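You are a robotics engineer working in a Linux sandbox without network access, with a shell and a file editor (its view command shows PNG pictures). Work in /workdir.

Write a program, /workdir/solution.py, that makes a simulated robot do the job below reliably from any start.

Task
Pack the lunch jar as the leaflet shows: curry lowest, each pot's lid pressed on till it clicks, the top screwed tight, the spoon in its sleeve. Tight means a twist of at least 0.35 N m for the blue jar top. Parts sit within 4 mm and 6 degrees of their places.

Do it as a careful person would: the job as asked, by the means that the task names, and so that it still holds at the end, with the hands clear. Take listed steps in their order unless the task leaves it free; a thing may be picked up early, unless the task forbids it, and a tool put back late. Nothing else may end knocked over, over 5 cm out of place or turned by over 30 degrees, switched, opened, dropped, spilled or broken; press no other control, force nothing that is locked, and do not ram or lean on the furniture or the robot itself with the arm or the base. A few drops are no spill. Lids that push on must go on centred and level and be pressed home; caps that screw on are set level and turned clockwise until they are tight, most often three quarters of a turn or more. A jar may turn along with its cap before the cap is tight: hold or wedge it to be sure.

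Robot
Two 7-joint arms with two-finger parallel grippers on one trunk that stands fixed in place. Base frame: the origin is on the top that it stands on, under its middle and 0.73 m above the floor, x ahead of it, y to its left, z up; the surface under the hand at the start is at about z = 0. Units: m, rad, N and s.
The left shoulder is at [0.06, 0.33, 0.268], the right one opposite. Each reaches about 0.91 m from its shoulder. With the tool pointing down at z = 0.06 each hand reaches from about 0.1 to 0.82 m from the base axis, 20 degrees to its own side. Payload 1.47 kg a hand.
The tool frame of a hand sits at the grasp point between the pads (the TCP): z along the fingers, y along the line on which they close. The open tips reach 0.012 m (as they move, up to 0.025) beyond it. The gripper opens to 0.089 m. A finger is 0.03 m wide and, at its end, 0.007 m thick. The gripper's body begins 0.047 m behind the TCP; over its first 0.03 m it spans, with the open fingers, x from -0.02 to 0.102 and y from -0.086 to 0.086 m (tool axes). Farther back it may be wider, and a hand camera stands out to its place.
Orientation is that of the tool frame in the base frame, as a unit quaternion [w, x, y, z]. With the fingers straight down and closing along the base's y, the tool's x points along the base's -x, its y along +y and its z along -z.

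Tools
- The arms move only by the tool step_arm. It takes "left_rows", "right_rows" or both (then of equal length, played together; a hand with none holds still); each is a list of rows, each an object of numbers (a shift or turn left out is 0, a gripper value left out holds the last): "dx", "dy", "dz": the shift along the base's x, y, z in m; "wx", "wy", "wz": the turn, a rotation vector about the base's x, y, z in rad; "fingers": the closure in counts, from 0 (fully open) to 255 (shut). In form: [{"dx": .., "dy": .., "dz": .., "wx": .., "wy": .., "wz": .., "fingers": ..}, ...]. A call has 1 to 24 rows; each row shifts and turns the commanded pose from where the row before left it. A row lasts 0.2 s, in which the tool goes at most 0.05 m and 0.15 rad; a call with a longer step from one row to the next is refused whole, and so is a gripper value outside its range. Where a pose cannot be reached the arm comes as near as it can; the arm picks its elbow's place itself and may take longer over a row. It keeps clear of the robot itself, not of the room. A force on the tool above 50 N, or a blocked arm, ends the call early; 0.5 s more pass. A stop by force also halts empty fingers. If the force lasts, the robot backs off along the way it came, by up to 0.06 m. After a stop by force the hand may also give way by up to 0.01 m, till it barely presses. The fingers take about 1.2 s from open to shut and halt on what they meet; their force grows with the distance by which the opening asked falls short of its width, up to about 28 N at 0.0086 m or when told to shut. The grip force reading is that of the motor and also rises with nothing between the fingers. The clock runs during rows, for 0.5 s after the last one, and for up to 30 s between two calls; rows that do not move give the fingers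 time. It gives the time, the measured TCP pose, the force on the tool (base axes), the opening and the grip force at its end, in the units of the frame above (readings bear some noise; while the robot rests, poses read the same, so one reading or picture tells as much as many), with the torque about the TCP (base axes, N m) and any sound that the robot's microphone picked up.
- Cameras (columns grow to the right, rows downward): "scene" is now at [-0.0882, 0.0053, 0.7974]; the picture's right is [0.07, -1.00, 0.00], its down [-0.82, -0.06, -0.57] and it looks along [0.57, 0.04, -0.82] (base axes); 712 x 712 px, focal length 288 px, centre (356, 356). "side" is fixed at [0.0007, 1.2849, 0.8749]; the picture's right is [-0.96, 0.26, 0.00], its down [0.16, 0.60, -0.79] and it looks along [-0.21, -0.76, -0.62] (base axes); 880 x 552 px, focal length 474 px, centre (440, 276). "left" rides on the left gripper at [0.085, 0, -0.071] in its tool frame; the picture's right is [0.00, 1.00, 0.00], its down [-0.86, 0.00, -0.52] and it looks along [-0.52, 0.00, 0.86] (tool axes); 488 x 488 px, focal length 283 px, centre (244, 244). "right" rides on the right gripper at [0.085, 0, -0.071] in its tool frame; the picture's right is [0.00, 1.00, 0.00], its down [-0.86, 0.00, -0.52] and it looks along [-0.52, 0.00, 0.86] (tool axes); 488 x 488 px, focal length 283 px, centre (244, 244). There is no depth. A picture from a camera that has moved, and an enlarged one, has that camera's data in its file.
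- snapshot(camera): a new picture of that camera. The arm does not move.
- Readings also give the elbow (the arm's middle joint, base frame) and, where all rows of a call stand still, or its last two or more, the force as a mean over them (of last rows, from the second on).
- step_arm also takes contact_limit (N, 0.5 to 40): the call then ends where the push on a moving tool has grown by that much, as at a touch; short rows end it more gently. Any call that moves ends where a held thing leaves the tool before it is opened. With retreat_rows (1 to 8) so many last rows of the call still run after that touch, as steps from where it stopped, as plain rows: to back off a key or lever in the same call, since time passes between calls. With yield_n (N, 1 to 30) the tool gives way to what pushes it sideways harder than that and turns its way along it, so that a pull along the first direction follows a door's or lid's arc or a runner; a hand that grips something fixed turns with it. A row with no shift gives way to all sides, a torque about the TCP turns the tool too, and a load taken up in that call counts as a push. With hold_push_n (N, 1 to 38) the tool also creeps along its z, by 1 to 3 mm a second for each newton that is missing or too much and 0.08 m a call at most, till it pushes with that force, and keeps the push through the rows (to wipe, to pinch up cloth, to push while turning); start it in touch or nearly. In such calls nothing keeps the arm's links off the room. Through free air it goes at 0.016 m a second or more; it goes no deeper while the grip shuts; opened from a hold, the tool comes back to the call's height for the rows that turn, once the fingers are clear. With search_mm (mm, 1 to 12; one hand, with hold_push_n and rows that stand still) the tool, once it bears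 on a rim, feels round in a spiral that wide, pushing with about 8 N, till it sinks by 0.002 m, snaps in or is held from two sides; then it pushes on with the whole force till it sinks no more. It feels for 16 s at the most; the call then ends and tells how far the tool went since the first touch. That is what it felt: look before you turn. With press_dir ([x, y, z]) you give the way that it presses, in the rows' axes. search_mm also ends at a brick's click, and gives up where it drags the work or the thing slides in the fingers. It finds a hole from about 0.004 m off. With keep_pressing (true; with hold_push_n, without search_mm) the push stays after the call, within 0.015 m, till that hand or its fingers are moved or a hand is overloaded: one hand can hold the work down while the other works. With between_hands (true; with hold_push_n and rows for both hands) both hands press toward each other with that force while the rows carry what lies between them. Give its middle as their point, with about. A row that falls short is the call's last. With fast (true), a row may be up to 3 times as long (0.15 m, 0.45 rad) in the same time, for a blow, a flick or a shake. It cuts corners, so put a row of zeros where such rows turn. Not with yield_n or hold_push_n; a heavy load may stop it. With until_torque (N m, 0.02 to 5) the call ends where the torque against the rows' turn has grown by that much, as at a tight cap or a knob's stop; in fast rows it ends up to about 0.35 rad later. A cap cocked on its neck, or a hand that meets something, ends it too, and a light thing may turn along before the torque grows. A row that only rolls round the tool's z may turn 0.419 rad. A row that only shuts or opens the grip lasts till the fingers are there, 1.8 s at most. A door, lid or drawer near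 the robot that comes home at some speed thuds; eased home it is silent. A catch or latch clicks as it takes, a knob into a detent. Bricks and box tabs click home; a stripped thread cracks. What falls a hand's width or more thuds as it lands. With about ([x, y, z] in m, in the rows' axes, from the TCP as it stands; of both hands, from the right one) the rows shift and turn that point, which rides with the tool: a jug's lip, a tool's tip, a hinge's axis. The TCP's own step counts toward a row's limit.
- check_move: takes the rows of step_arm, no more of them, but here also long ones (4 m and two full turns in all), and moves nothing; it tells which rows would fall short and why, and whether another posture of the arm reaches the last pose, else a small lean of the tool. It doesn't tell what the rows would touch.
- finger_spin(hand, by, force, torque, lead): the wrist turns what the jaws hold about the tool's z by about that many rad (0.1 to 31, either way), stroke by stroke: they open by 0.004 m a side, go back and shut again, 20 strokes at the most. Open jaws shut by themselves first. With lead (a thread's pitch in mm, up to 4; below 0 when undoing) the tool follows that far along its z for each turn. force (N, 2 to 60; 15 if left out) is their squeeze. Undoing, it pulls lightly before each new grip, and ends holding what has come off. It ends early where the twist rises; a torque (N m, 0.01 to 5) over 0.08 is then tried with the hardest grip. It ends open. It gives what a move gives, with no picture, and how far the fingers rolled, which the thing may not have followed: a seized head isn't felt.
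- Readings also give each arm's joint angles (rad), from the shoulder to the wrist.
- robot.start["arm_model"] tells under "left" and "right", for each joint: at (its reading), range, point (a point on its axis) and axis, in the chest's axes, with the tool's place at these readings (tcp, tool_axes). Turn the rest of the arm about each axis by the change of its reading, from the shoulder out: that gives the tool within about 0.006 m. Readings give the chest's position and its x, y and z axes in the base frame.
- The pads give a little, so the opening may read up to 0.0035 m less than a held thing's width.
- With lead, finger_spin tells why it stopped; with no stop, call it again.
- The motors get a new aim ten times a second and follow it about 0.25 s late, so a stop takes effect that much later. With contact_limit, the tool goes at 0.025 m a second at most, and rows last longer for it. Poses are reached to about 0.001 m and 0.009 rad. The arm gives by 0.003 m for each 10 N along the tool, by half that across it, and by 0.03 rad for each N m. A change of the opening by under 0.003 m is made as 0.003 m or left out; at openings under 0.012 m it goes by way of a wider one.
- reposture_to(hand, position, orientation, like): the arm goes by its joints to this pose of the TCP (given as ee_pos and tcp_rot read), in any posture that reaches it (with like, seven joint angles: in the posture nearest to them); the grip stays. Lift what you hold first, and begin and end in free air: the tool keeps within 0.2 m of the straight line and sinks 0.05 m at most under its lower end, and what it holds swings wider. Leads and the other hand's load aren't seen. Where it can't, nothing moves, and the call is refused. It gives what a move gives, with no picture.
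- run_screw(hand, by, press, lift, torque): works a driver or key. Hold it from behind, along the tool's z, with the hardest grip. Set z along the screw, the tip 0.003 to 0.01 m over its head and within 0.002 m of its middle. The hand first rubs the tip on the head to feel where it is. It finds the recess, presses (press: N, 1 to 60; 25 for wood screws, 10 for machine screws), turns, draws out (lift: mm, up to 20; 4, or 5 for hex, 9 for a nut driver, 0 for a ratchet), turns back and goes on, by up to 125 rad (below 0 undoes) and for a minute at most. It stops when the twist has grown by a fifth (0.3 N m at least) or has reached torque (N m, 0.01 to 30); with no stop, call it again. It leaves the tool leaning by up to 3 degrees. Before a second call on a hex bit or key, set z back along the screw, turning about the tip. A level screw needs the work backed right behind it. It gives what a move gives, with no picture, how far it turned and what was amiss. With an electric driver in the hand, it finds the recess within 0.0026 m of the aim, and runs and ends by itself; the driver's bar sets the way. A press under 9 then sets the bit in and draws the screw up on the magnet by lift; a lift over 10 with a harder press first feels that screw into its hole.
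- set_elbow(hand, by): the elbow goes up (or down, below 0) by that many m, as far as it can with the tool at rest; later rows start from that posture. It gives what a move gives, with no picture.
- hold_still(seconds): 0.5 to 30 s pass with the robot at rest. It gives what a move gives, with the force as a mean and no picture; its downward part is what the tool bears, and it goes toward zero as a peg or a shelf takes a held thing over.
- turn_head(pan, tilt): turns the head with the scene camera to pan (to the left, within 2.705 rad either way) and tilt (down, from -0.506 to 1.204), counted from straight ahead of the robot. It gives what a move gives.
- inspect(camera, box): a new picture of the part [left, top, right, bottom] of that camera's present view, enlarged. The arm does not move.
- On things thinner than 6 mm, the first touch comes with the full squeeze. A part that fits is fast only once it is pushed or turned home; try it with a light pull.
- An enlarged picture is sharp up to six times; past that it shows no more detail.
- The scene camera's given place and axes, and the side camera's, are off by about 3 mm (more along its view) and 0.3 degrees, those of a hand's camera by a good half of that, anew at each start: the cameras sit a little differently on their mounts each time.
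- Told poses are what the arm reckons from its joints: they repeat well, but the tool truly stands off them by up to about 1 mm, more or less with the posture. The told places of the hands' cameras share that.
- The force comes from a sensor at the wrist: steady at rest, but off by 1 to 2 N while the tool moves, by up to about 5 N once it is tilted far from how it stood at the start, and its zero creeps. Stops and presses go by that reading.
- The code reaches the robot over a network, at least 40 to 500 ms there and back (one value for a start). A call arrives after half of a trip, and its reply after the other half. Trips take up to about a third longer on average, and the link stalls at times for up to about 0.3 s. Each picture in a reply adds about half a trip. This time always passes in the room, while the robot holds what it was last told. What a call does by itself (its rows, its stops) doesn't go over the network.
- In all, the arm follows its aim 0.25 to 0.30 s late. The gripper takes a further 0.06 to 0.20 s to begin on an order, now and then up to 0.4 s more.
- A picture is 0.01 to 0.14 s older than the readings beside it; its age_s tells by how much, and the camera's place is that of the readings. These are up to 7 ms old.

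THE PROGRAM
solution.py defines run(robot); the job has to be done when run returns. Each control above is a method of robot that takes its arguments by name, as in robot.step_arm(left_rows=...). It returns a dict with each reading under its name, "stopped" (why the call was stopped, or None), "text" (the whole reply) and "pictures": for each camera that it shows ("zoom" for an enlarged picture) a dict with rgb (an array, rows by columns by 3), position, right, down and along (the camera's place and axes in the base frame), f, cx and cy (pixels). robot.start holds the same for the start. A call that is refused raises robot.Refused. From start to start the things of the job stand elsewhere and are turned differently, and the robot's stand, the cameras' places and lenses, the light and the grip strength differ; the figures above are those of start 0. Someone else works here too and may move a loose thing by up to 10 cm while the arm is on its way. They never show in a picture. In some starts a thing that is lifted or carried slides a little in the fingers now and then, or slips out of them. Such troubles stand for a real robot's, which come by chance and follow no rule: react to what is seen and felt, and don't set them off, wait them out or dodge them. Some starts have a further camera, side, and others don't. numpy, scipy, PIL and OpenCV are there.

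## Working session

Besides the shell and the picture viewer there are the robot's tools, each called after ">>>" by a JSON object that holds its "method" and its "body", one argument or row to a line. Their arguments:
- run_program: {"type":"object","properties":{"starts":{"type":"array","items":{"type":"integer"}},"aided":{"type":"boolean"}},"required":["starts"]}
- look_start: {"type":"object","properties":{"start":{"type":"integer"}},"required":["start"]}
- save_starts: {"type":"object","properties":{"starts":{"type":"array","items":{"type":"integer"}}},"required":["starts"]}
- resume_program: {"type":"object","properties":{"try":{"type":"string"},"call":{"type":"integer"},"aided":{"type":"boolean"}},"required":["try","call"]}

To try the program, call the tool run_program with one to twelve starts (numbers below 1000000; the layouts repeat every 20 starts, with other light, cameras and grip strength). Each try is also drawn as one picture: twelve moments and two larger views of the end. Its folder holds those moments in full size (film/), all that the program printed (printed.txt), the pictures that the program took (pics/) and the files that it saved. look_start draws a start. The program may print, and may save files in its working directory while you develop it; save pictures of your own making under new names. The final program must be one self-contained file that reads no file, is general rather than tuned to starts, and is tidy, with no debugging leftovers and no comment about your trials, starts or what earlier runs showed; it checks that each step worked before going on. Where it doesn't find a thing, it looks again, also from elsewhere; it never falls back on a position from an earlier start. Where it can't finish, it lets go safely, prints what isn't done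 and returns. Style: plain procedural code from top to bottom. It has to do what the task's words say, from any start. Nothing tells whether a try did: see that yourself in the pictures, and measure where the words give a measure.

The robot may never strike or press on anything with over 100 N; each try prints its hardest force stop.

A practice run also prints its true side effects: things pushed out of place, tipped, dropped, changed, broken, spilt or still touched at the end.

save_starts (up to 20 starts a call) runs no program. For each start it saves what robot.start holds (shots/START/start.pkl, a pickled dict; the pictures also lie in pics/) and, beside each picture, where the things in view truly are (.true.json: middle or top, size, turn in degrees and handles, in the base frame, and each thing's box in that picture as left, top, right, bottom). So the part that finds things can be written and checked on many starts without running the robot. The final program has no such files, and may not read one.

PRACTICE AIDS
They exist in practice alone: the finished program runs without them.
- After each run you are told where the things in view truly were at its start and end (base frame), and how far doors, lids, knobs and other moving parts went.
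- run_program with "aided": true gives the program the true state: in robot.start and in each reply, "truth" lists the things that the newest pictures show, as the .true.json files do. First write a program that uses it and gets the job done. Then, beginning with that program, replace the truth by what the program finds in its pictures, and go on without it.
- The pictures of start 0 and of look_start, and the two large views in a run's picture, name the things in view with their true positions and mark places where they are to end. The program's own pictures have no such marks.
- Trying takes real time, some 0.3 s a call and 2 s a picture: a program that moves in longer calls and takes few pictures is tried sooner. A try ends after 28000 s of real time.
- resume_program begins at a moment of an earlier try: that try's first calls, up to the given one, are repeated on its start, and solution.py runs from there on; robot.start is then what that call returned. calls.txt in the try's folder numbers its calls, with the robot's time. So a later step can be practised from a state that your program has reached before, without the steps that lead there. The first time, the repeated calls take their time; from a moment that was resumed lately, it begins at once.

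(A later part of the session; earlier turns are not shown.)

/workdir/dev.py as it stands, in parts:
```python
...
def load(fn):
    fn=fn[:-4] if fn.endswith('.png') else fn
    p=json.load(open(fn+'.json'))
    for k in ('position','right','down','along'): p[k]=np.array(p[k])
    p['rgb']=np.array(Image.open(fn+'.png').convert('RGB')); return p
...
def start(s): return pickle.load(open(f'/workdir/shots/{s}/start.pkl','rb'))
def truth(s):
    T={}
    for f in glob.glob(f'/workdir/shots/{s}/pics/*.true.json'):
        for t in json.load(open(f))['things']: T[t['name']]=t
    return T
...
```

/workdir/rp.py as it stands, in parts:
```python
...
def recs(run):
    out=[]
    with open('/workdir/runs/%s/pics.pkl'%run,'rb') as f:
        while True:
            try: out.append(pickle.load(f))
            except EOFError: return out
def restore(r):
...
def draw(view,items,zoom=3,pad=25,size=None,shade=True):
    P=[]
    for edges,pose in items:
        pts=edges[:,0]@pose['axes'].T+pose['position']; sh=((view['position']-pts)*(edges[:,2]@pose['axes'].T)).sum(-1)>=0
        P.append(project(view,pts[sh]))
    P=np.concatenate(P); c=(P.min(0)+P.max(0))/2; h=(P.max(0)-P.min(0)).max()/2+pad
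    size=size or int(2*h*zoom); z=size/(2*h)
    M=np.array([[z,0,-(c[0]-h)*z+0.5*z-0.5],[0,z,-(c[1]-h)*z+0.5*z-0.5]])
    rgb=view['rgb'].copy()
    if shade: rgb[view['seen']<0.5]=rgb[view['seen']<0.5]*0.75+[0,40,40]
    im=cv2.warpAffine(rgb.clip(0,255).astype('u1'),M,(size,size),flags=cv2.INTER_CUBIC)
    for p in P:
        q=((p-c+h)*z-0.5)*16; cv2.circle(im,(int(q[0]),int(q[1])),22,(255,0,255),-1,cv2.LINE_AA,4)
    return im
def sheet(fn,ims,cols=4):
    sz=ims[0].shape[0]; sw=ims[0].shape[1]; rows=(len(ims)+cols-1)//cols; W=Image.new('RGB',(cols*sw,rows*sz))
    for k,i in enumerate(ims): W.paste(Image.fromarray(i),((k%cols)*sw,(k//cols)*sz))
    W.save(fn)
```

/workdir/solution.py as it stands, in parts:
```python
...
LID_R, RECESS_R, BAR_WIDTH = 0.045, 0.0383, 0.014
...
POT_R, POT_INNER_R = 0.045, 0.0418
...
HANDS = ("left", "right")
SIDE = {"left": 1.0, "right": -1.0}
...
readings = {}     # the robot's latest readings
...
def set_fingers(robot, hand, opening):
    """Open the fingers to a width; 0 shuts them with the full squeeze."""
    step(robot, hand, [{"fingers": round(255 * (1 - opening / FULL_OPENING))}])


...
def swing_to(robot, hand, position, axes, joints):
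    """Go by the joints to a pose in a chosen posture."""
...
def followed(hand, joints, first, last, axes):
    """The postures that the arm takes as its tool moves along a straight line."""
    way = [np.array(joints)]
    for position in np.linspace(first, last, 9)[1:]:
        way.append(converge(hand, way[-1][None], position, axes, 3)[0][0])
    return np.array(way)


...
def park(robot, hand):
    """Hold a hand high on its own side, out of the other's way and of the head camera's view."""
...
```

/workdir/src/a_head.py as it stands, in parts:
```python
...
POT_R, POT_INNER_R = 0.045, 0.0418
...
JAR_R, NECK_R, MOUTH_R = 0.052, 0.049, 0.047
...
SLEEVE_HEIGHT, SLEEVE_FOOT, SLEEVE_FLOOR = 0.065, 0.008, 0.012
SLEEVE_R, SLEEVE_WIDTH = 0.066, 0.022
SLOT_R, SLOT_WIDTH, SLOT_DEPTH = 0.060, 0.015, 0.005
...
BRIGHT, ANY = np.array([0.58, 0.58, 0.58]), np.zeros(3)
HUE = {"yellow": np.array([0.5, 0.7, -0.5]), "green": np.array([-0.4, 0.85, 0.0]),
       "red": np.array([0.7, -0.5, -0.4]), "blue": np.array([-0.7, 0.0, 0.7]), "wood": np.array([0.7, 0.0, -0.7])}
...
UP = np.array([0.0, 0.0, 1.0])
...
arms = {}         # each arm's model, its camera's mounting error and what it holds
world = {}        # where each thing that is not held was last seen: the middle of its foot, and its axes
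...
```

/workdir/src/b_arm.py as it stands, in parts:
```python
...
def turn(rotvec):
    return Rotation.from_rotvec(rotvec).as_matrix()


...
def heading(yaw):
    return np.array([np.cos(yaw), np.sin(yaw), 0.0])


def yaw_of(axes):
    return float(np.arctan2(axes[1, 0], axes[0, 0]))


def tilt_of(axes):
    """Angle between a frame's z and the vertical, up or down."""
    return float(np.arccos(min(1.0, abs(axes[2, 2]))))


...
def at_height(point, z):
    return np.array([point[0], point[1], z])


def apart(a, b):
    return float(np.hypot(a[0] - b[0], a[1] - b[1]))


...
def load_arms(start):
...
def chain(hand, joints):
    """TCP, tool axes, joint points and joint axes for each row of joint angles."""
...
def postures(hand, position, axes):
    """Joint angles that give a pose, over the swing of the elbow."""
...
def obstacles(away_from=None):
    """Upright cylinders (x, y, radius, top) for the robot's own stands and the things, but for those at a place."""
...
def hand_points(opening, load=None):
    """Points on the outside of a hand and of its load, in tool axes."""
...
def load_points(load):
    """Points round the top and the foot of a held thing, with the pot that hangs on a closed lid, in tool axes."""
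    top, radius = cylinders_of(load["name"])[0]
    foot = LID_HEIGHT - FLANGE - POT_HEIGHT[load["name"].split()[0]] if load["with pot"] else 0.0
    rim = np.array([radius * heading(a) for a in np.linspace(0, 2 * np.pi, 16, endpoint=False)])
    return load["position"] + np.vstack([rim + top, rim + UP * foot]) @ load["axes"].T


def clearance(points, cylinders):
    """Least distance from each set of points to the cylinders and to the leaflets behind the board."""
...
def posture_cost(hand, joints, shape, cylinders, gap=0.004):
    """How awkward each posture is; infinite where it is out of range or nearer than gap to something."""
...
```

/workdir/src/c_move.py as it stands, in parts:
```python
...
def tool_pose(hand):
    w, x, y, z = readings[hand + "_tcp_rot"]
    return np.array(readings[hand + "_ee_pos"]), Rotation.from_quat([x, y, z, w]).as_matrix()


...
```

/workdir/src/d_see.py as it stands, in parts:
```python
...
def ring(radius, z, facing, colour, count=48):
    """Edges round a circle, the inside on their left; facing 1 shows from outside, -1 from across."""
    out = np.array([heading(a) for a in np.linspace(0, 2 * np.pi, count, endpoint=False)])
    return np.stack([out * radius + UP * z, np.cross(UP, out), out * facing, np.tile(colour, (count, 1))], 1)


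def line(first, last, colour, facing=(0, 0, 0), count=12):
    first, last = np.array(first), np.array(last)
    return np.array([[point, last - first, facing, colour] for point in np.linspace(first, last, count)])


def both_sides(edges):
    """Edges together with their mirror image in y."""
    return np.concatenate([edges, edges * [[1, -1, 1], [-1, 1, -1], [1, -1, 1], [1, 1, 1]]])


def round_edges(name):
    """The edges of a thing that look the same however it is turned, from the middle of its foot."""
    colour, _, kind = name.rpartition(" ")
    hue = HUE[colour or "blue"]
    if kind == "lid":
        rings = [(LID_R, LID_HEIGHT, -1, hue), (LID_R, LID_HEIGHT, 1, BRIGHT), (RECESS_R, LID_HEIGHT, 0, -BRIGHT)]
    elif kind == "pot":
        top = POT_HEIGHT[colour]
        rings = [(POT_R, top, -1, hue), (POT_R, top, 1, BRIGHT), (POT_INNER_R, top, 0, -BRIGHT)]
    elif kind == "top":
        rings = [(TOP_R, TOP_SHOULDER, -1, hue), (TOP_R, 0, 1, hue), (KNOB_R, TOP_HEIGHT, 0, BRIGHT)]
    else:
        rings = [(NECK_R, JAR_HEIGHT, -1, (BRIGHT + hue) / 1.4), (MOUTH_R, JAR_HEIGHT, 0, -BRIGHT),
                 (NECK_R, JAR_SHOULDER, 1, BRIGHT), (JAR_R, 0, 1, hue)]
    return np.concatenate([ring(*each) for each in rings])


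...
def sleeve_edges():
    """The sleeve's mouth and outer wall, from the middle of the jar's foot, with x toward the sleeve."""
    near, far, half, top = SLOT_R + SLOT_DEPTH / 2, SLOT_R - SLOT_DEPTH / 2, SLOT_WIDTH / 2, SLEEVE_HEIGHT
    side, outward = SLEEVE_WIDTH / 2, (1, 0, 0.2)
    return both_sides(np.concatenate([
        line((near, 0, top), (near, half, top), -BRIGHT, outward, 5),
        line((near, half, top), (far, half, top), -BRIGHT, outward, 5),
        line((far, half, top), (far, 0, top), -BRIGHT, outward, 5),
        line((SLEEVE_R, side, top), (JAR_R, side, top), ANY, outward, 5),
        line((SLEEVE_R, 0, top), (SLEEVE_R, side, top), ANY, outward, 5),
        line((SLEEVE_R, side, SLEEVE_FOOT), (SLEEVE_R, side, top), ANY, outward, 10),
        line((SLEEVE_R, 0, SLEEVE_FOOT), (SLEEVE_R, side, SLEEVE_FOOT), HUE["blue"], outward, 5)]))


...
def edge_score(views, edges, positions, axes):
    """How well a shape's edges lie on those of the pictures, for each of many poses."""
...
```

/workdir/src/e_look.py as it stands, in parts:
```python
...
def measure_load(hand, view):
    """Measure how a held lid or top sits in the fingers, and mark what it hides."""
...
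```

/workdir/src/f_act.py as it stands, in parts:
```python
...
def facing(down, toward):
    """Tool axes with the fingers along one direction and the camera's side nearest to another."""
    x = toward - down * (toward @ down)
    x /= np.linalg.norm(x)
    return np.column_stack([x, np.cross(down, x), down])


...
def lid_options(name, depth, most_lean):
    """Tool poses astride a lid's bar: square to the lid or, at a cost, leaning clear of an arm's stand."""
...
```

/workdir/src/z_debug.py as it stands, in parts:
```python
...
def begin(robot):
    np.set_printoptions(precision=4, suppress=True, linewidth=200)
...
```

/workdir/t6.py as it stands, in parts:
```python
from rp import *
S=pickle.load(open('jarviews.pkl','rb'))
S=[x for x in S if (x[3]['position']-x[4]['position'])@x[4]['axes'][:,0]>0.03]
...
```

View /workdir/pics/m.png

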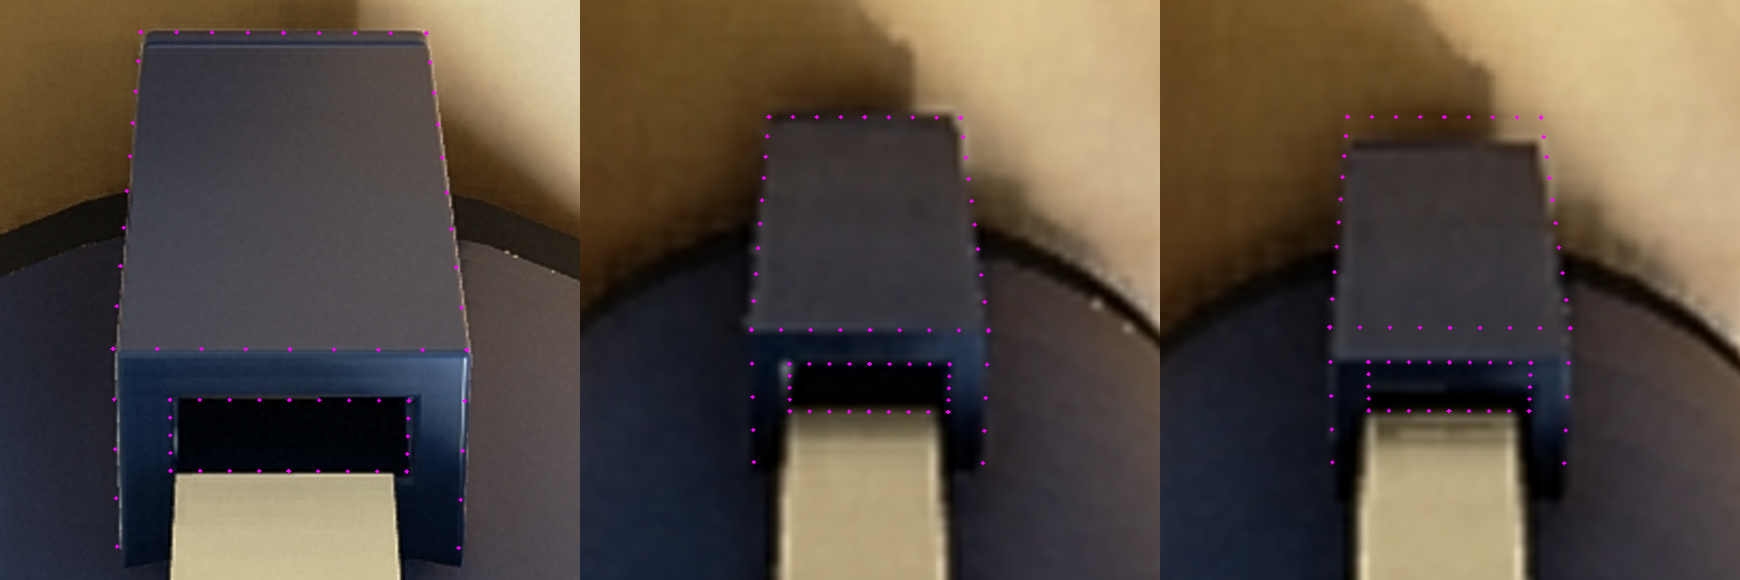

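```bash
cd /workdir && cat > t8.py <<'E'
from rp import *
import collections
S=pickle.load(open('jarviews.pkl','rb'))
G=collections.defaultdict(list)
for s,tag,h,v,p in S:
    if apart(v['position'],p['position'])<0.1: G[s,h].append((v,p))
def variant(kind):
    near, far, half, top = SLOT_R + SLOT_DEPTH / 2, SLOT_R - SLOT_DEPTH / 2, SLOT_WIDTH / 2, SLEEVE_HEIGHT
    side = SLEEVE_WIDTH / 2; outward=(1,0,0.2) if kind<2 else (1,0,0.1); B=HUE['blue']
    if kind==0: return sleeve_edges()
    return both_sides(np.concatenate([
        line((near, 0, top), (near, half, top), -BRIGHT, outward, 5),
        line((near, half, top), (far, half, top), -BRIGHT, outward, 5),
        line((far, half, top), (far, 0, top), -BRIGHT, outward, 5),
        line((SLEEVE_R, side, top), (JAR_R+.004, side, top), B, outward, 5),
        line((SLEEVE_R, 0, top), (SLEEVE_R, side, top), B, outward, 5),
        line((SLEEVE_R, side, top), (SLEEVE_R, side, SLEEVE_FOOT), B if kind!=3 else -B, outward, 10),
        line((SLEEVE_R, 0, SLEEVE_FOOT), (SLEEVE_R, side, SLEEVE_FOOT), B, outward, 5)]))
for kind in range(4):
    e=variant(kind); out=[]
    for k,L in G.items():
        views=[v for v,p in L]; p=L[0][1]; ya=np.arange(-210,210)*0.015
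        sc=edge_score(views,e,np.tile(p['position'],(len(ya),1)),turn(ya[:,None]*UP)@p['axes'])
        out.append((sc[np.abs(ya)<.04].max(),sc[np.abs(ya)>.1].max(),np.degrees(ya[np.argmax(sc)]),len(L)))
    out=np.array(out); print(kind,len(out),'true min/med',out[:,0].min().round(2),np.median(out[:,0]).round(2),'false max/med',out[:,1].max().round(2),np.median(out[:,1]).round(2),'min ratio',(out[:,0]/out[:,1]).min().round(2),'err',np.abs(out[:,2]).max().round(1))
E
python t8.py
```

```text
0 44 true min/med 0.4 0.54 false max/med 0.3 0.24 min ratio 1.68 err 0.9
1 44 true min/med 0.45 0.59 false max/med 0.32 0.26 min ratio 1.92 err 0.9
2 44 true min/med 0.45 0.6 false max/med 0.35 0.28 min ratio 1.7 err 0.9
3 44 true min/med 0.44 0.62 false max/med 0.35 0.26 min ratio 1.85 err 0.9
```

```bash
cd /workdir && sed -i 's/line((SLEEVE_R, side, top), (JAR_R, side, top), ANY, outward, 5)/line((SLEEVE_R, side, top), (SLOT_R - 0.004, side, top), ANY, outward, 5)/' src/d_see.py && cat > t9.py <<'E'
from rp import *
ims=[]
for run,ns in (('018_start0',(35,38,87,90,137,140,142,68)),('018_start9',(90,93,87,71))):
    for r in recs(run):
        if r['n'] in ns:
            v=restore(r); h=r['camera']; load=arms[h]['load']; measure_load(h,v)
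            c=load['name'].split()[0]; tgt='jar' if load['with pot'] else c+' pot'
            pos,ax=tool_pose(h)
            e=round_edges(tgt)
            if tgt!='jar': e=np.concatenate([e[::2],ring(POT_R,0,1,HUE[c])])
            ims.append(draw(v,[(e,world[tgt]),(round_edges(load['name'])[::3],{'position':pos+ax@load['position'],'axes':ax@load['axes']})],size=440,pad=10))
sheet('pics/m.png',ims,4)
E
python t9.py >/dev/null
```

```text
(no output)
```

View /workdir/pics/m.png

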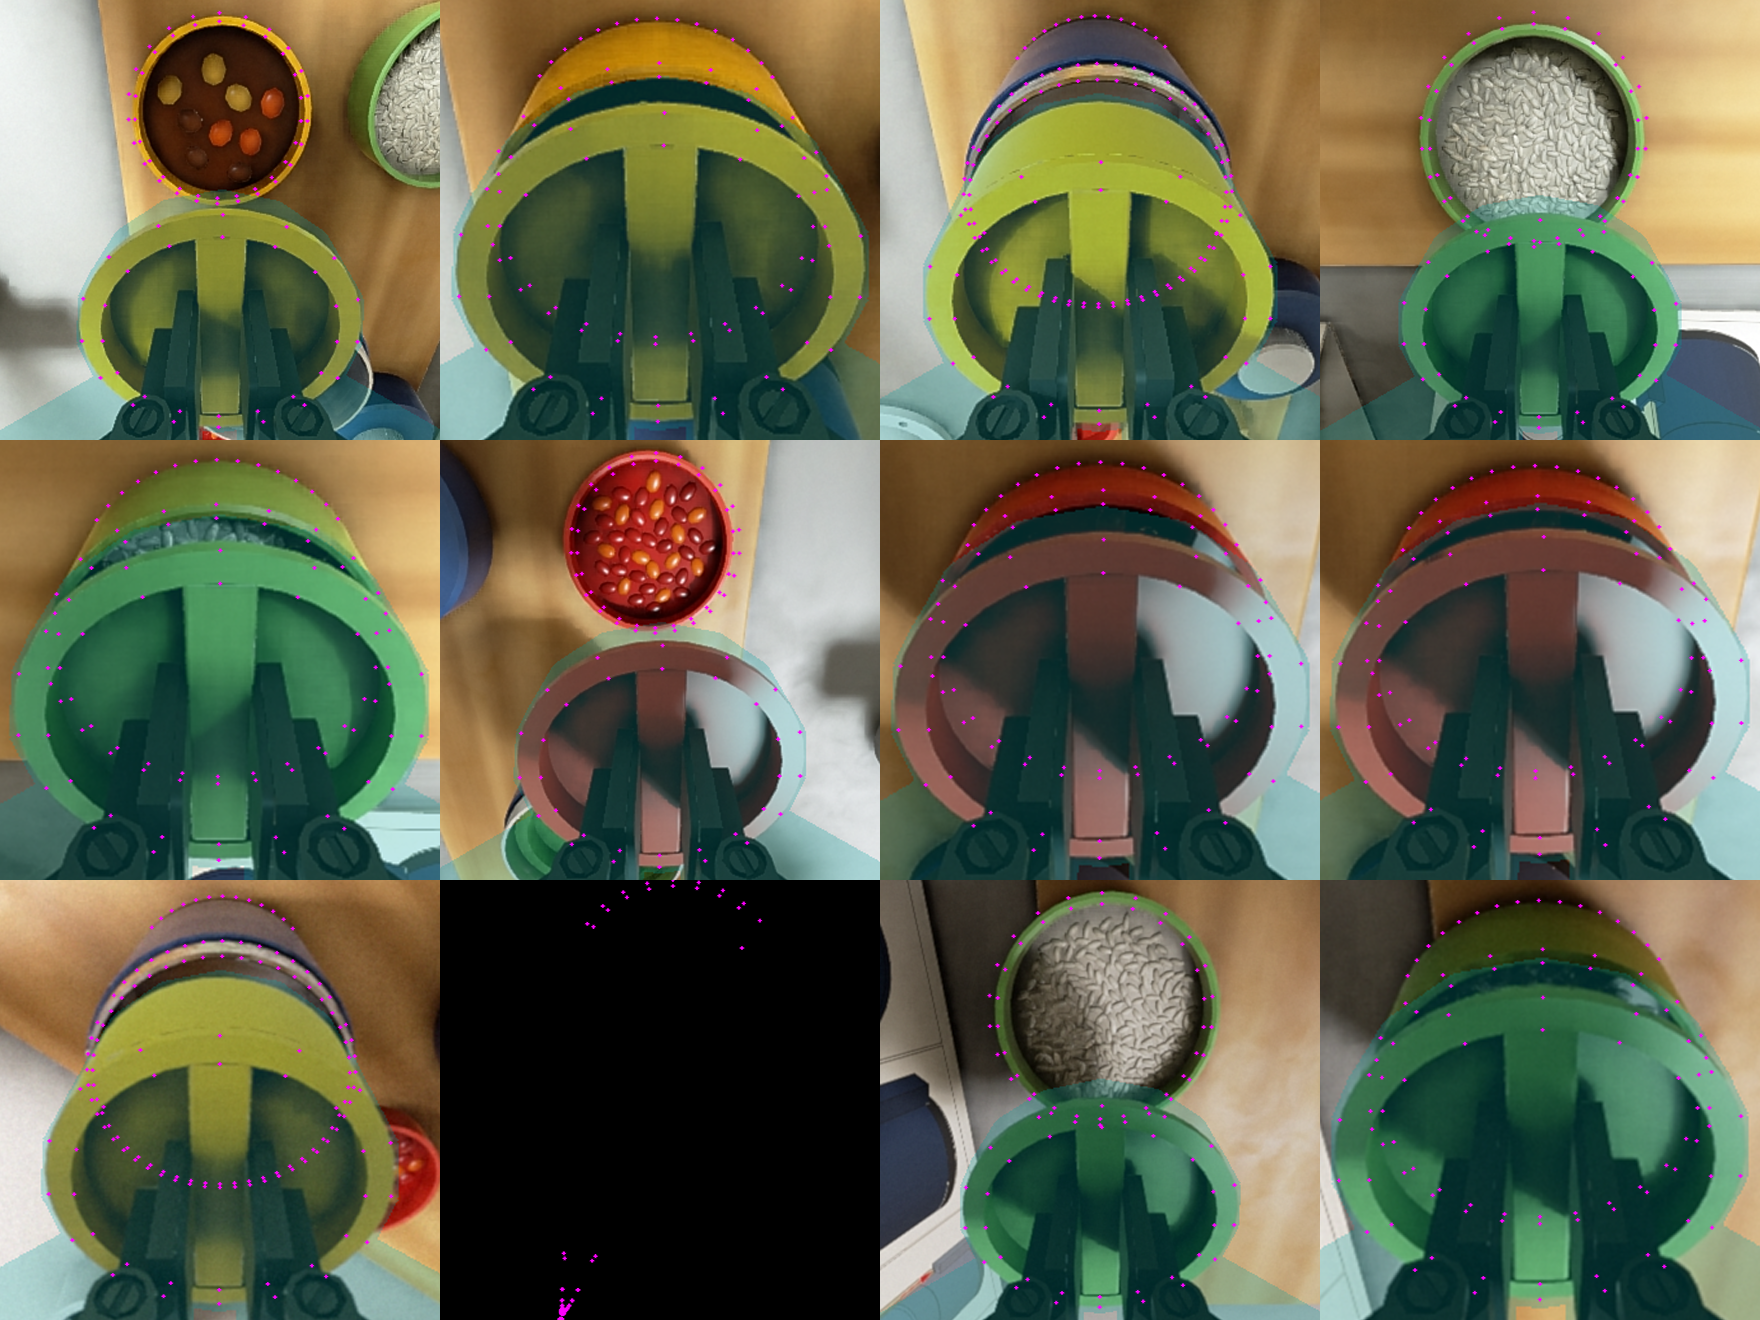

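```bash
cd /workdir && tail -8 runs/018_start112/calls.txt | cut -c1-600; python - <<'E'
from rp import *
R=recs('018_start112')
for r in R[-3:]:
    print(r['n'],r['camera'],{k:v for k,v in r['readings'].items() if k.startswith('right') or k=='stopped'}); print(r['world']['yellow lid']['position'])
E
```

```text
26 57.1 s snapshot
27 59.5 s step_arm
28 59.9 s snapshot
29 61.6 s step_arm
30 62.7 s step_arm
31 63.9 s step_arm
32 65.1 s step_arm
33 65.5 s snapshot
26 right {'stopped': None, 'right_ee_pos': [0.2059, 0.3073, 0.2992], 'right_tcp_rot': [-0.036, -0.406, 0.913, 0.025], 'right_wrist_force': [0.0, -0.5, 0.1], 'right_torque': [0.08, -0.01, -0.01], 'right_gripper_width': 0.034, 'right_grasp_force': 0.1, 'right_joint angles': [1.201, 0.803, 0.286, 0.686, -0.117, 1.672, -2.588], 'right_elbow': [0.1349, -0.095, 0.435], 'right_mean force': [0.21, -0.38, -0.08], "right joints allow a turn about the tool's z of": [0.0, -0.524]}
[0.2043 0.3082 0.012 ]
28 right {'stopped': None, 'right_ee_pos': [0.2075, 0.3073, 0.271], 'right_tcp_rot': [-0.036, -0.406, 0.913, 0.025], 'right_wrist_force': [0.2, -0.5, 0.2], 'right_torque': [0.06, 0.04, -0.02], 'right_gripper_width': 0.034, 'right_grasp_force': 0.1, 'right_joint angles': [1.166, 0.745, 0.297, 0.873, -0.112, 1.546, -2.588], 'right_elbow': [0.1389, -0.107, 0.4489], 'right_mean force': [0.21, -0.38, -0.08], "right joints allow a turn about the tool's z of": [0.0, -0.524], 'right hand out of reach, approached as far as the arm can': 'row 2 (row 2: the arm would meet the other arm; short by 0.009 m and 0.0 rad)'}
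[0.2095 0.3094 0.0099]
33 scene {'stopped': None, 'right_ee_pos': [0.2075, 0.3074, 0.2708], 'right_tcp_rot': [-0.036, -0.406, 0.913, 0.025], 'right_wrist_force': [0.1, -0.3, 0.2], 'right_torque': [0.04, 0.02, -0.01], 'right_gripper_width': 0.034, 'right_grasp_force': 0.2, 'right_joint angles': [1.166, 0.745, 0.297, 0.873, -0.112, 1.546, -2.588], 'right_elbow': [0.1389, -0.107, 0.4489], 'right_mean force': [0.21, -0.38, -0.08], "right joints allow a turn about the tool's z of": [0.0, -0.524], 'right hand out of reach, approached as far as the arm can': 'row 1 (row 1: the arm would meet the other arm; short by 0.003 m and 0.0 rad)'}
[0.2093 0.3092 0.0101]
```

View /workdir/runs/018_start112/film.png

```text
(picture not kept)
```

```bash
cd /workdir && cat t_plan2.py | head -40; python - <<'E'
from rp import *
R=recs('018_start112'); r=[r for r in R if r['n']==26][0]; restore(r)
load_arms(pickle.load(open('/workdir/shots/12/start.pkl','rb')))
print(arms['left']['range'].T); print(arms['left']['point'],arms['left']['tcp'])
name='yellow lid'; shape=hand_points(0.034)
for hand,pos,axes,extra in lid_options(name,0.009,0.3):
    J=postures(hand,pos,axes)
    c=posture_cost(hand,J,shape,obstacles(world[name]['position'])) if len(J) else np.array([np.inf])
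    room=clearance((pos+shape@axes.T)[None],obstacles(world[name]['position']))[0]
    print(hand,'yaw %.0f tilt %.0f'%(np.degrees(yaw_of(axes)),np.degrees(tilt_of(axes))),'extra %.1f room %.3f'%(extra,room),len(J),'cost %.1f'%c.min(),J[np.argmin(c)].round(2) if np.isfinite(c.min()) else J[len(J)//2].round(2))
E
```

```text
exec(open('src/a_head.py').read()+open('src/b_arm.py').read())
import dev,time
def outline(name,t): return [(t['p'],t['r'])]
def why(hand,p,R,shape,without):
    joints=postures(hand,p,R); arm=arms[hand]
    if not len(joints): print('  none'); return
    tcp, tool, points, _ = chain(hand, joints)
    margin = np.minimum(joints - arm["range"][:, 0], arm["range"][:, 1] - joints)
    links = np.concatenate([points[:, 2:5], points[:, 3:4] + (points[:, 4:5] - points[:, 3:4])* np.array([0.25, 0.5, 0.75])[:, None]], 1)
    out = (SIDE[hand] * (links[..., 1] - arm["point"][0][1])).max(1)
    to_head = np.linalg.norm(links[..., :2] - [-0.02, 0.0], axis=-1).min(1)
    room = clearance(tcp[:, None] + shape @ tool.transpose(0, 2, 1), obstacles(without))
    for i in range(0,len(joints),2): print('  ',joints[i].round(2),'m%.2f out%.2f head%.2f z%.2f room%.3f'%(margin[i].min(),out[i],to_head[i],links[i,:,2].min(),room[i]))
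for s,c,h,tl,k in ((2,'red','left',14,0),(2,'red','left',0,0),(10,'red','left',15,0),(10,'red','left',0,0),(9,'yellow','left',0,0)):
    st=dev.start(s); load_arms(st); T=dev.truth(s); world.clear()
    L=T[c+' pot lid']; print(s,h,L['centre'],L['yaw'],tl)
    R=turn([0,-np.radians(tl),0])@pointing_down(np.radians(L['yaw'])+k*np.pi)
    why(h,np.array(L['centre'])-R[:,2]*0.0215,R,hand_points(0.034),())
[[-3.0543 -2.0246 -3.0543 -0.0524 -3.0543 -1.6581 -3.0543]
 [ 3.0543  2.0595  3.0543  3.1591  3.0543  3.1067  3.0543]]
[[ 0.06    0.3299  0.268 ]
 [ 0.06    0.3299  0.268 ]
 [-0.0224  0.3944  0.5417]
 [ 0.0235  0.3765  0.5598]
 [ 0.3457  0.237   0.5541]
 [ 0.3457  0.237   0.5541]
 [ 0.4148  0.2053  0.4571]] [0.4147 0.2054 0.3073]
left yaw 48 tilt 2 extra 0.0 room 0.002 15 cost inf [ 0.19 -1.35  0.    3.43 -0.03  1.04  1.03]
right yaw 48 tilt 2 extra 0.0 room 0.002 15 cost inf [ 1.36  0.82  0.    1.39 -0.03  0.9   0.55]
left yaw -132 tilt 2 extra 0.0 room 0.002 15 cost inf [ 0.19 -1.35  0.    3.43 -0.03  1.04 -2.11]
right yaw -132 tilt 2 extra 0.0 room 0.002 15 cost inf [ 1.36  0.82  0.    1.39 -0.03  0.9  -2.6 ]
left yaw 48 tilt 0 extra 1.2 room 0.004 15 cost inf [ 0.15 -1.21  0.    3.39 -0.    0.96  0.98]
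right yaw 48 tilt 0 extra 1.2 room 0.004 15 cost inf [ 1.35  0.84  0.    1.34 -0.    0.95  0.52]
left yaw -132 tilt 0 extra 1.2 room 0.004 15 cost inf [ 0.15 -1.21  0.    3.39 -0.    0.96 -2.16]
right yaw -132 tilt 0 extra 1.2 room 0.004 15 cost inf [ 1.35  0.84  0.    1.34 -0.    0.95 -2.62]
left yaw 48 tilt 5 extra 5.5 room 0.011 15 cost inf [ 0.15 -0.91  0.    3.28  0.    0.86  0.99]
right yaw 48 tilt 5 extra 5.5 room 0.011 15 cost 2.6 [ 1.18  0.86  0.2   1.33 -0.07  0.98  0.52]
left yaw -132 tilt 5 extra 5.5 room 0.011 15 cost inf [ 0.15 -0.91  0.    3.28  0.    0.86 -2.16]
right yaw -132 tilt 5 extra 5.5 room 0.011 15 cost 2.8 [ 1.18  0.86  0.2   1.33 -0.07  0.98 -2.62]
left yaw 49 tilt 10 extra 9.7 room 0.018 15 cost 4.0 [ 0.94 -1.2  -1.2   3.11 -1.06  1.34  1.71]
right yaw 49 tilt 10 extra 9.7 room 0.018 15 cost 1.6 [1.15 0.87 0.2  1.31 0.03 1.   0.42]
left yaw -131 tilt 10 extra 9.7 room 0.018 15 cost 4.0 [ 0.94 -1.19 -1.2   3.11 -1.06  1.34 -1.44]
right yaw -131 tilt 10 extra 9.7 room 0.018 15 cost 1.8 [ 1.15  0.87  0.2   1.31  0.03  1.   -2.72]
left yaw 50 tilt 15 extra 13.3 room 0.025 15 cost 2.4 [ 0.15 -0.59  0.    3.12  0.    0.87  1.  ]
right yaw 50 tilt 15 extra 13.3 room 0.025 15 cost 0.7 [1.26 0.88 0.   1.28 0.3  1.05 0.25]
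left yaw -130 tilt 15 extra 13.3 room 0.025 15 cost 2.5 [ 0.29 -0.59 -0.2   3.11 -0.15  0.88 -2.04]
right yaw -130 tilt 15 extra 13.3 room 0.025 15 cost 0.9 [ 1.    0.92  0.4   1.28 -0.07  1.03 -2.7 ]
```

```bash
cd /workdir && cat dev.py | head -30; grep "plan" runs/018_start9/log.txt | cut -c1-150; python - <<'E'
import dev,numpy as np
for s in range(20):
    T=dev.truth(s); out=[]
    for n,t in T.items():
        if any(k in n for k in ('lid','pot','top','lunch jar','spoon')) and 'leaflet' not in n:
            c=np.array(t['centre'])
            for b in ((.06,.33),(.06,-.33)):
                d=c[:2]-b
                if np.hypot(*d)<0.205:
                    rel=(t['yaw']-np.degrees(np.arctan2(d[1],d[0]))+90)%180-90
                    out.append('%s (%.3f,%.3f) d%.3f rel%d tilt%d'%(n.replace(' pot lid','L'),c[0],c[1],np.hypot(*d),rel,t['tilt']))
    print(s,'board',np.round(T['beech board']['centre'][:2],2),'; '.join(out))
E
```

```text
import numpy as np, json, pickle, glob, cv2
from PIL import Image
from scipy.spatial.transform import Rotation as Rot
np.set_printoptions(precision=4,suppress=True,linewidth=160)
def load(fn):
    fn=fn[:-4] if fn.endswith('.png') else fn
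    p=json.load(open(fn+'.json'))
    for k in ('position','right','down','along'): p[k]=np.array(p[k])
    p['rgb']=np.array(Image.open(fn+'.png').convert('RGB')); return p
def ray(p,u,v): return p['along']+p['right']*(u-p['cx'])/p['f']+p['down']*(v-p['cy'])/p['f']
def onz(p,u,v,z):
    d=ray(p,u,v); return p['position']+d*(z-p['position'][2])/d[2]
def proj(p,X):
    d=np.asarray(X)-p['position']; z=d@p['along']; return np.stack([p['cx']+p['f']*(d@p['right'])/z,p['cy']+p['f']*(d@p['down'])/z],-1)
def tri(obs):
    A=np.zeros((3,3)); b=np.zeros(3)
    for p,u,v in obs:
        d=ray(p,u,v); d/=np.linalg.norm(d); M=np.eye(3)-np.outer(d,d); A+=M; b+=M@p['position']
    return np.linalg.solve(A,b)
def ortho(p,z,x0,x1,y0,y1,res):
    xs=np.arange(x1,x0,-res); ys=np.arange(y1,y0,-res)
    X,Y=np.meshgrid(xs,ys,indexing='ij'); uv=proj(p,np.stack([X,Y,np.full_like(X,z)],-1))-0.5
    return cv2.remap(p['rgb'],uv[...,0].astype('f4'),uv[...,1].astype('f4'),cv2.INTER_LINEAR)
def start(s): return pickle.load(open(f'/workdir/shots/{s}/start.pkl','rb'))
def truth(s):
    T={}
    for f in glob.glob(f'/workdir/shots/{s}/pics/*.true.json'):
        for t in json.load(open(f))['things']: T[t['name']]=t
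    return T
def fk(m,q,base=np.array([0,0,0.268])):
8 14s plan over the jar right 1.0 [ 1.12  0.04  0.    2.03 -0.    1.07 -1.88] tilt 0
16 28s plan over the jar left 0.5 [ 0.84 -0.55  0.    2.58 -0.    1.11 -1.44] tilt 0
25 45s plan at the yellow lid left 6.9 [ 0.34 -1.6  -1.4   3.12 -1.33  1.67 -0.62] tilt 5
34 59s plan at the yellow pot left 3.2 [-0.18 -1.36  1.2   3.09  1.16  1.29  1.97] tilt 6
43 88s plan at the yellow lid right 2.3 [ 1.09  0.56  0.2   1.75 -0.14  0.84 -0.74] tilt 0
53 111s plan at the yellow lid right 1.8 [ 1.09  0.56  0.2   1.75 -0.14  0.85 -0.72] tilt 0
65 126s plan at the jar right 0.8 [ 1.13  0.23  0.    2.22 -0.01  0.68  0.47] tilt 1
76 146s plan at the green lid left 0.5 [-0.29 -0.14  0.    2.84 -0.03  0.46 -1.33] tilt 1
87 164s plan at the green pot left 0.2 [ 0.35 -0.04  0.    2.62  0.04  0.56 -1.25] tilt 1
0 board [0.3 0. ] yellowL (0.235,0.250) d0.192 rel-65 tilt0; redL (0.235,-0.268) d0.186 rel70 tilt0
1 board [ 0.3  -0.05] yellowL (0.245,0.252) d0.201 rel81 tilt0
2 board [0.35 0.05] yellowL (0.230,0.286) d0.176 rel24 tilt0; redL (0.207,-0.223) d0.182 rel64 tilt14
3 board [0.35 0.05] redL (0.237,-0.262) d0.190 rel19 tilt0
4 board [0.3  0.05] yellowL (0.228,0.311) d0.169 rel-87 tilt0; redL (0.240,-0.253) d0.196 rel15 tilt0
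5 board [ 0.35 -0.05] 
6 board [ 0.35 -0.06] 
7 board [ 0.35 -0.05] 
8 board [0.35 0.  ] redL (0.260,-0.293) d0.203 rel88 tilt0
9 board [0.3 0.1] yellow curry pot (0.235,0.225) d0.204 rel-59 tilt0; yellowL (0.201,0.408) d0.161 rel-82 tilt0
10 board [ 0.35 -0.03] redL (0.216,-0.301) d0.159 rel48 tilt15
11 board [0.35 0.06] redL (0.212,-0.213) d0.192 rel-14 tilt14
12 board [0.3 0. ] yellowL (0.210,0.308) d0.152 rel56 tilt0; redL (0.255,-0.315) d0.196 rel70 tilt0
13 board [0.3  0.05] yellowL (0.220,0.279) d0.168 rel-75 tilt0; redL (0.223,-0.231) d0.191 rel80 tilt0
14 board [0.3 0. ] yellowL (0.221,0.307) d0.163 rel-56 tilt0; redL (0.195,-0.276) d0.145 rel12 tilt0
15 board [ 0.35 -0.04] yellowL (0.205,0.191) d0.201 rel-55 tilt15; redL (0.253,-0.362) d0.196 rel83 tilt0
16 board [0.35 0.05] redL (0.236,-0.240) d0.198 rel61 tilt0
17 board [0.3  0.04] yellowL (0.234,0.311) d0.175 rel-86 tilt0; redL (0.187,-0.245) d0.153 rel-81 tilt0
18 board [ 0.3  -0.05] redL (0.235,-0.318) d0.175 rel86 tilt0
19 board [ 0.35 -0.05] 
```

```bash
cd /workdir && python - <<'E'
p='src/d_see.py'; s=open(p).read()
s=s.replace("""rings = [(POT_R, top, -1, hue), (POT_R, top, 1, BRIGHT), (POT_INNER_R, top, 0, -BRIGHT)]""","""rings = [(POT_R, top, -1, hue), (POT_R, top, 1, BRIGHT), (POT_INNER_R, top, 0, -BRIGHT), (POT_R, 0, 1, hue)]""")
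open(p,'w').write(s)
p='src/b_arm.py'; s=open(p).read()
s=s.replace("""    return load["position"] + np.vstack([rim + top, rim + UP * foot]) @ load["axes"].T""","""    taper = POT_INNER_R / LID_R if load["name"].endswith("lid") and not load["with pot"] else 1.0
    return load["position"] + np.vstack([rim + top, rim * taper + UP * foot]) @ load["axes"].T""")
open(p,'w').write(s)
E
cat src/[a-e]_*.py src/z_debug.py > solution.py; sed -n '/^def facing/,/^def lid_grip/p' src/f_act.py | head -n -1 >> solution.py; cat >> solution.py <<'E'
def run(robot):
    import pickle
    readings.update(robot.start); load_arms(robot.start); begin(robot); out=[]
    for base in HANDS:
        b=arms[base]['point'][0]
        for hand in HANDS:
            for h in HANDS: park(robot,h)
            set_fingers(robot,hand,0.028)
            for d in (0.145,0.16,0.175):
                for az in (-35,0,25):
                    away=heading(np.radians(az)*SIDE[base]); p=at_height(b+d*away,0.04)
                    if base=='right' and az>0: continue
                    for cam in (0,1.0,-1.6):
                        for lean in (0,0.17):
                            axes=facing(-turn(np.cross(UP,away)*lean)@UP, turn(UP*cam)@away)
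                            J=postures(hand,p,axes)
                            c=posture_cost(hand,J,hand_points(0.028),obstacles(),gap=-0.02)
                            if not np.isfinite(c.min()): out.append(dict(base=base,hand=hand,d=d,az=az,cam=cam,lean=lean,res='noplan')); continue
                            q=J[np.argmin(c)]; over=at_height(p,0.17)
                            q2=followed(hand,q,p,over,axes)[-1]
                            rec=dict(base=base,hand=hand,d=d,az=az,cam=cam,lean=lean,p=p,axes=axes,q=q,cost=c.min())
                            try:
                                swing_to(robot,hand,over,axes,q2)
                                r=robot.check_move(**{hand+'_rows':[{'dz':-0.13}]})
                                rec.update(res=r['text'][:300],keys=[k for k in r if k not in ('text','pictures')],q2=readings[hand+'_joint angles'])
                            except RuntimeError as e:
                                rec.update(res='refused '+str(e)[:200])
                            other='left' if hand=='right' else 'right'
                            rec['qo']=readings[other+'_joint angles']
                            out.append(rec)
            pickle.dump(out,open('probe.pkl','wb'))
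    for h in HANDS: park(robot,h)
E
python -c "import solution"
```

```text
(no output)
```

>>> {"method": "run_program", "body": {
  "starts": [5]
}}

```text
start 5: the program crashed; ended at 110 s after 75 calls; force stops 0; side effects: none; picture: runs/019_start5/film.png
truly, at the start (base frame, m): lunch jar middle [0.315, -0.057, 0.064], turned -90.0 degrees; yellow curry pot middle [0.285, 0.075, 0.032], turned -90.0 degrees; green rice pot middle [0.448, -0.055, 0.03], turned -158.0 degrees; red relish pot middle [0.285, -0.195, 0.025], turned -90.0 degrees; lunch spoon middle [0.415, -0.314, 0.076], turned -90.0 degrees; yellow pot lid middle [0.319, 0.247, 0.019], turned -19.0 degrees; green pot lid middle [0.444, 0.274, 0.019], turned 91.0 degrees; red pot lid middle [0.306, -0.352, 0.019], turned -147.0 degrees; blue jar top middle [0.415, -0.195, 0.039], turned -90.0 degrees; hand mill leaflet middle [0.627, -0.27, 0.133], turned -90.0 degrees; beech board middle [0.35, -0.05, 0.021], turned -90.0 degrees; lunch jar leaflet middle [0.627, 0.214, 0.133], turned -92.0 degrees
truly, at the end (base frame, m): lunch jar middle [0.315, -0.057, 0.064], turned -90.0 degrees; yellow curry pot middle [0.285, 0.075, 0.032], turned -90.0 degrees; green rice pot middle [0.448, -0.055, 0.03], turned -158.0 degrees; red relish pot middle [0.285, -0.195, 0.025], turned -90.0 degrees; lunch spoon middle [0.415, -0.314, 0.076], turned -90.0 degrees; yellow pot lid middle [0.319, 0.247, 0.019], turned -19.0 degrees; green pot lid middle [0.444, 0.274, 0.019], turned 91.0 degrees; red pot lid middle [0.306, -0.352, 0.019], turned -147.0 degrees; blue jar top middle [0.415, -0.195, 0.039], turned -90.0 degrees; teal t-shirt middle [0.171, 0.69, 0.022],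 its own corners (two of the hem, then the upper outer ends) [[0.121, 0.667, 0.003], [0.175, 0.696, 0.002], [0.204, 0.628, 0.001], [0.128, 0.805, 0.002]], the middle of its top edge [0.217, 0.725, 0.002], 22% lying open; lunch jar leaflet middle [0.627, 0.214, 0.133], turned -92.0 degrees; beech board middle [0.35, -0.05, 0.021], turned -90.0 degrees
Traceback (most recent call last):
  File "solution.py", line 796, in run
    if not np.isfinite(c.min()): out.append(dict(base=base,hand=hand,d=d,az=az,cam=cam,lean=lean,res='noplan')); continue
                       ~~~~~^^
ValueError: zero-size array to reduction operation minimum which has no identity
```

```bash
cd /workdir && sed -i 's/c=posture_cost(hand,J,hand_points(0.028),obstacles(),gap=-0.02)/c=posture_cost(hand,J,hand_points(0.028),obstacles(),gap=-0.02) if len(J) else np.array([np.inf])/' solution.py && python -c "import solution"
```

```text
(no output)
```

>>> {"method": "run_program", "body": {
  "starts": [5],
  "aided": true
}}

```text
start 5: the program ran to its end; ended at 330 s after 226 calls; force stops 0; side effects: none; picture: runs/020_start5/film.png
truly, at the start (base frame, m): lunch jar middle [0.315, -0.057, 0.064], turned -90.0 degrees; yellow curry pot middle [0.285, 0.075, 0.032], turned -90.0 degrees; green rice pot middle [0.448, -0.055, 0.03], turned -158.0 degrees; red relish pot middle [0.285, -0.195, 0.025], turned -90.0 degrees; lunch spoon middle [0.415, -0.314, 0.076], turned -90.0 degrees; yellow pot lid middle [0.319, 0.247, 0.019], turned -19.0 degrees; green pot lid middle [0.444, 0.274, 0.019], turned 91.0 degrees; red pot lid middle [0.306, -0.352, 0.019], turned -147.0 degrees; blue jar top middle [0.415, -0.195, 0.039], turned -90.0 degrees; hand mill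 leaflet middle [0.627, -0.27, 0.133], turned -90.0 degrees; beech board middle [0.35, -0.05, 0.021], turned -90.0 degrees; lunch jar leaflet middle [0.627, 0.214, 0.133], turned -92.0 degrees
truly, at the end (base frame, m): lunch jar middle [0.315, -0.057, 0.064], turned -90.0 degrees; yellow curry pot middle [0.285, 0.075, 0.032], turned -90.0 degrees; green rice pot middle [0.448, -0.055, 0.03], turned -158.0 degrees; red relish pot middle [0.285, -0.195, 0.025], turned -90.0 degrees; lunch spoon middle [0.415, -0.314, 0.076], turned -90.0 degrees; yellow pot lid middle [0.319, 0.247, 0.019], turned -19.0 degrees; green pot lid middle [0.444, 0.274, 0.019], turned 91.0 degrees; red pot lid middle [0.306, -0.352, 0.019], turned -147.0 degrees; blue jar top middle [0.415, -0.195, 0.039], turned -90.0 degrees
```

```bash
cd /workdir && python - <<'E'
import pickle,numpy as np,collections,re
O=pickle.load(open('runs/020_start5/probe.pkl','rb'))
print(set(tuple(o['keys']) for o in O if 'keys' in o))
for t in sorted(set(re.sub(r'[-\d.]+','#',o['res'])[:230] for o in O)): print('*',t)
G=collections.defaultdict(list)
for o in O:
    r=o['res']; c='.' if r=='noplan' else 'R' if r.startswith('refused') else 'S' if 'short' in r and 'no row' not in r else 'ok'
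    G[o['base'],o['hand'],o['d'],o['az']].append('%-2s'%c)
print('cam0 l0,l10 | cam57 | cam-92')
for k,v in G.items(): print(k,' '.join(v))
E
```

```text
{('stopped', 'every row is in reach', 'truth'), ('stopped', 'left hand would fall short', 'truth'), ('stopped', 'right hand would fall short', 'truth')}
* every row is in reach
* left hand would fall short: row # (row #: the arm would meet the robot's body; short by # m and # rad; no clear posture reaches the last pose from here; it does with the tool turned by [#, #, #] rad about the base axes)
* noplan
* refused reposture_to was refused: it found no way there; nothing moved
* right hand would fall short: row # (row #: the arm would meet the robot's body; short by # m and # rad; no clear posture reaches the last pose from here; it does with the tool turned by [#, #, #] rad about the base axes)
cam0 l0,l10 | cam57 | cam-92
('left', 'left', 0.145, -35) .  R  .  R  .  R 
('left', 'left', 0.145, 0) .  ok .  ok .  ok
('left', 'left', 0.145, 25) .  ok .  ok .  ok
('left', 'left', 0.16, -35) .  ok .  ok .  ok
('left', 'left', 0.16, 0) .  ok .  ok .  ok
('left', 'left', 0.16, 25) .  ok .  ok .  ok
('left', 'left', 0.175, -35) .  ok .  ok .  ok
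('left', 'left', 0.175, 0) .  ok .  ok .  ok
('left', 'left', 0.175, 25) .  ok .  ok .  ok
('left', 'right', 0.145, -35) R  R  R  R  R  R 
('left', 'right', 0.145, 0) ok ok ok ok S  ok
('left', 'right', 0.145, 25) .  .  .  .  .  . 
('left', 'right', 0.16, -35) R  R  R  ok R  R 
('left', 'right', 0.16, 0) ok ok ok ok ok ok
('left', 'right', 0.16, 25) .  .  .  .  .  . 
('left', 'right', 0.175, -35) R  ok ok ok ok ok
('left', 'right', 0.175, 0) ok ok ok ok ok ok
('left', 'right', 0.175, 25) .  .  .  .  .  . 
('right', 'left', 0.145, -35) R  ok ok ok S  ok
('right', 'left', 0.145, 0) ok ok ok ok S  ok
('right', 'left', 0.16, -35) ok ok ok ok ok ok
('right', 'left', 0.16, 0) ok ok ok ok ok ok
('right', 'left', 0.175, -35) ok ok ok ok ok ok
('right', 'left', 0.175, 0) ok ok ok ok ok ok
('right', 'right', 0.145, -35) .  R  .  R  .  R 
('right', 'right', 0.145, 0) .  R  .  R  .  R 
('right', 'right', 0.16, -35) .  ok .  ok .  ok
('right', 'right', 0.16, 0) .  ok .  ok .  ok
('right', 'right', 0.175, -35) .  ok .  ok .  ok
('right', 'right', 0.175, 0) .  ok .  ok .  ok
```

```bash
cd /workdir && python - <<'E'
from rp import *
load_arms(pickle.load(open('/workdir/shots/5/start.pkl','rb')))
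O=pickle.load(open('runs/020_start5/probe.pkl','rb'))
print({o['hand']:o['qo'] for o in O if 'qo' in o})
for hand in HANDS:
  for q in ([0,0,0,0,0,0,0],[0,-0.7,0,1.3,0,1.2,0],[0,-0.6,0,1.5,0,2.1,0],[0,-0.8,0,1.4,0,2.2,0]):
    tcp,tool,pts,ax=chain(hand,np.array([q],float)); print(hand,q,tcp[0].round(2),tool[0][:,2].round(2),tool[0][:,0].round(2),'elbow',pts[0][3].round(2),'wrist',pts[0][4].round(2))
E
```

```text
{'left': [-0.194, -0.304, -0.021, 1.155, -0.009, 2.288, -1.785], 'right': [-0.492, -0.208, -0.016, 1.07, -0.003, 2.281, -2.079]}
left [0, 0, 0, 0, 0, 0, 0] [-0.04  0.33  1.15] [-0. -0.  1.] [-1.  0. -0.] elbow [0.11 0.33 0.56] wrist [0.03 0.33 0.9 ]
left [0, -0.7, 0, 1.3, 0, 1.2, 0] [0.3  0.33 0.87] [ 0.97 -0.   -0.23] [0.23 0.   0.97] elbow [-0.09  0.33  0.53] wrist [0.04 0.33 0.85]
left [0, -0.6, 0, 1.5, 0, 2.1, 0] [0.27 0.33 0.58] [ 0.14 -0.   -0.99] [ 0.99 -0.    0.14] elbow [-0.06  0.33  0.54] wrist [0.16 0.33 0.81]
left [0, -0.8, 0, 1.4, 0, 2.2, 0] [0.17 0.33 0.63] [ 0.34 -0.   -0.94] [ 0.94 -0.    0.34] elbow [-0.11  0.33  0.51] wrist [0.02 0.33 0.84]
right [0, 0, 0, 0, 0, 0, 0] [-0.04 -0.33  1.15] [-0.  0.  1.] [-1.  0. -0.] elbow [ 0.11 -0.33  0.56] wrist [ 0.03 -0.33  0.9 ]
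right [0, -0.7, 0, 1.3, 0, 1.2, 0] [ 0.3  -0.33  0.87] [ 0.97  0.   -0.23] [0.23 0.   0.97] elbow [-0.09 -0.33  0.53] wrist [ 0.04 -0.33  0.85]
right [0, -0.6, 0, 1.5, 0, 2.1, 0] [ 0.27 -0.33  0.58] [ 0.14  0.   -0.99] [0.99 0.   0.14] elbow [-0.06 -0.33  0.54] wrist [ 0.16 -0.33  0.81]
right [0, -0.8, 0, 1.4, 0, 2.2, 0] [ 0.17 -0.33  0.63] [ 0.34  0.   -0.94] [0.94 0.   0.34] elbow [-0.11 -0.33  0.51] wrist [ 0.02 -0.33  0.84]
```

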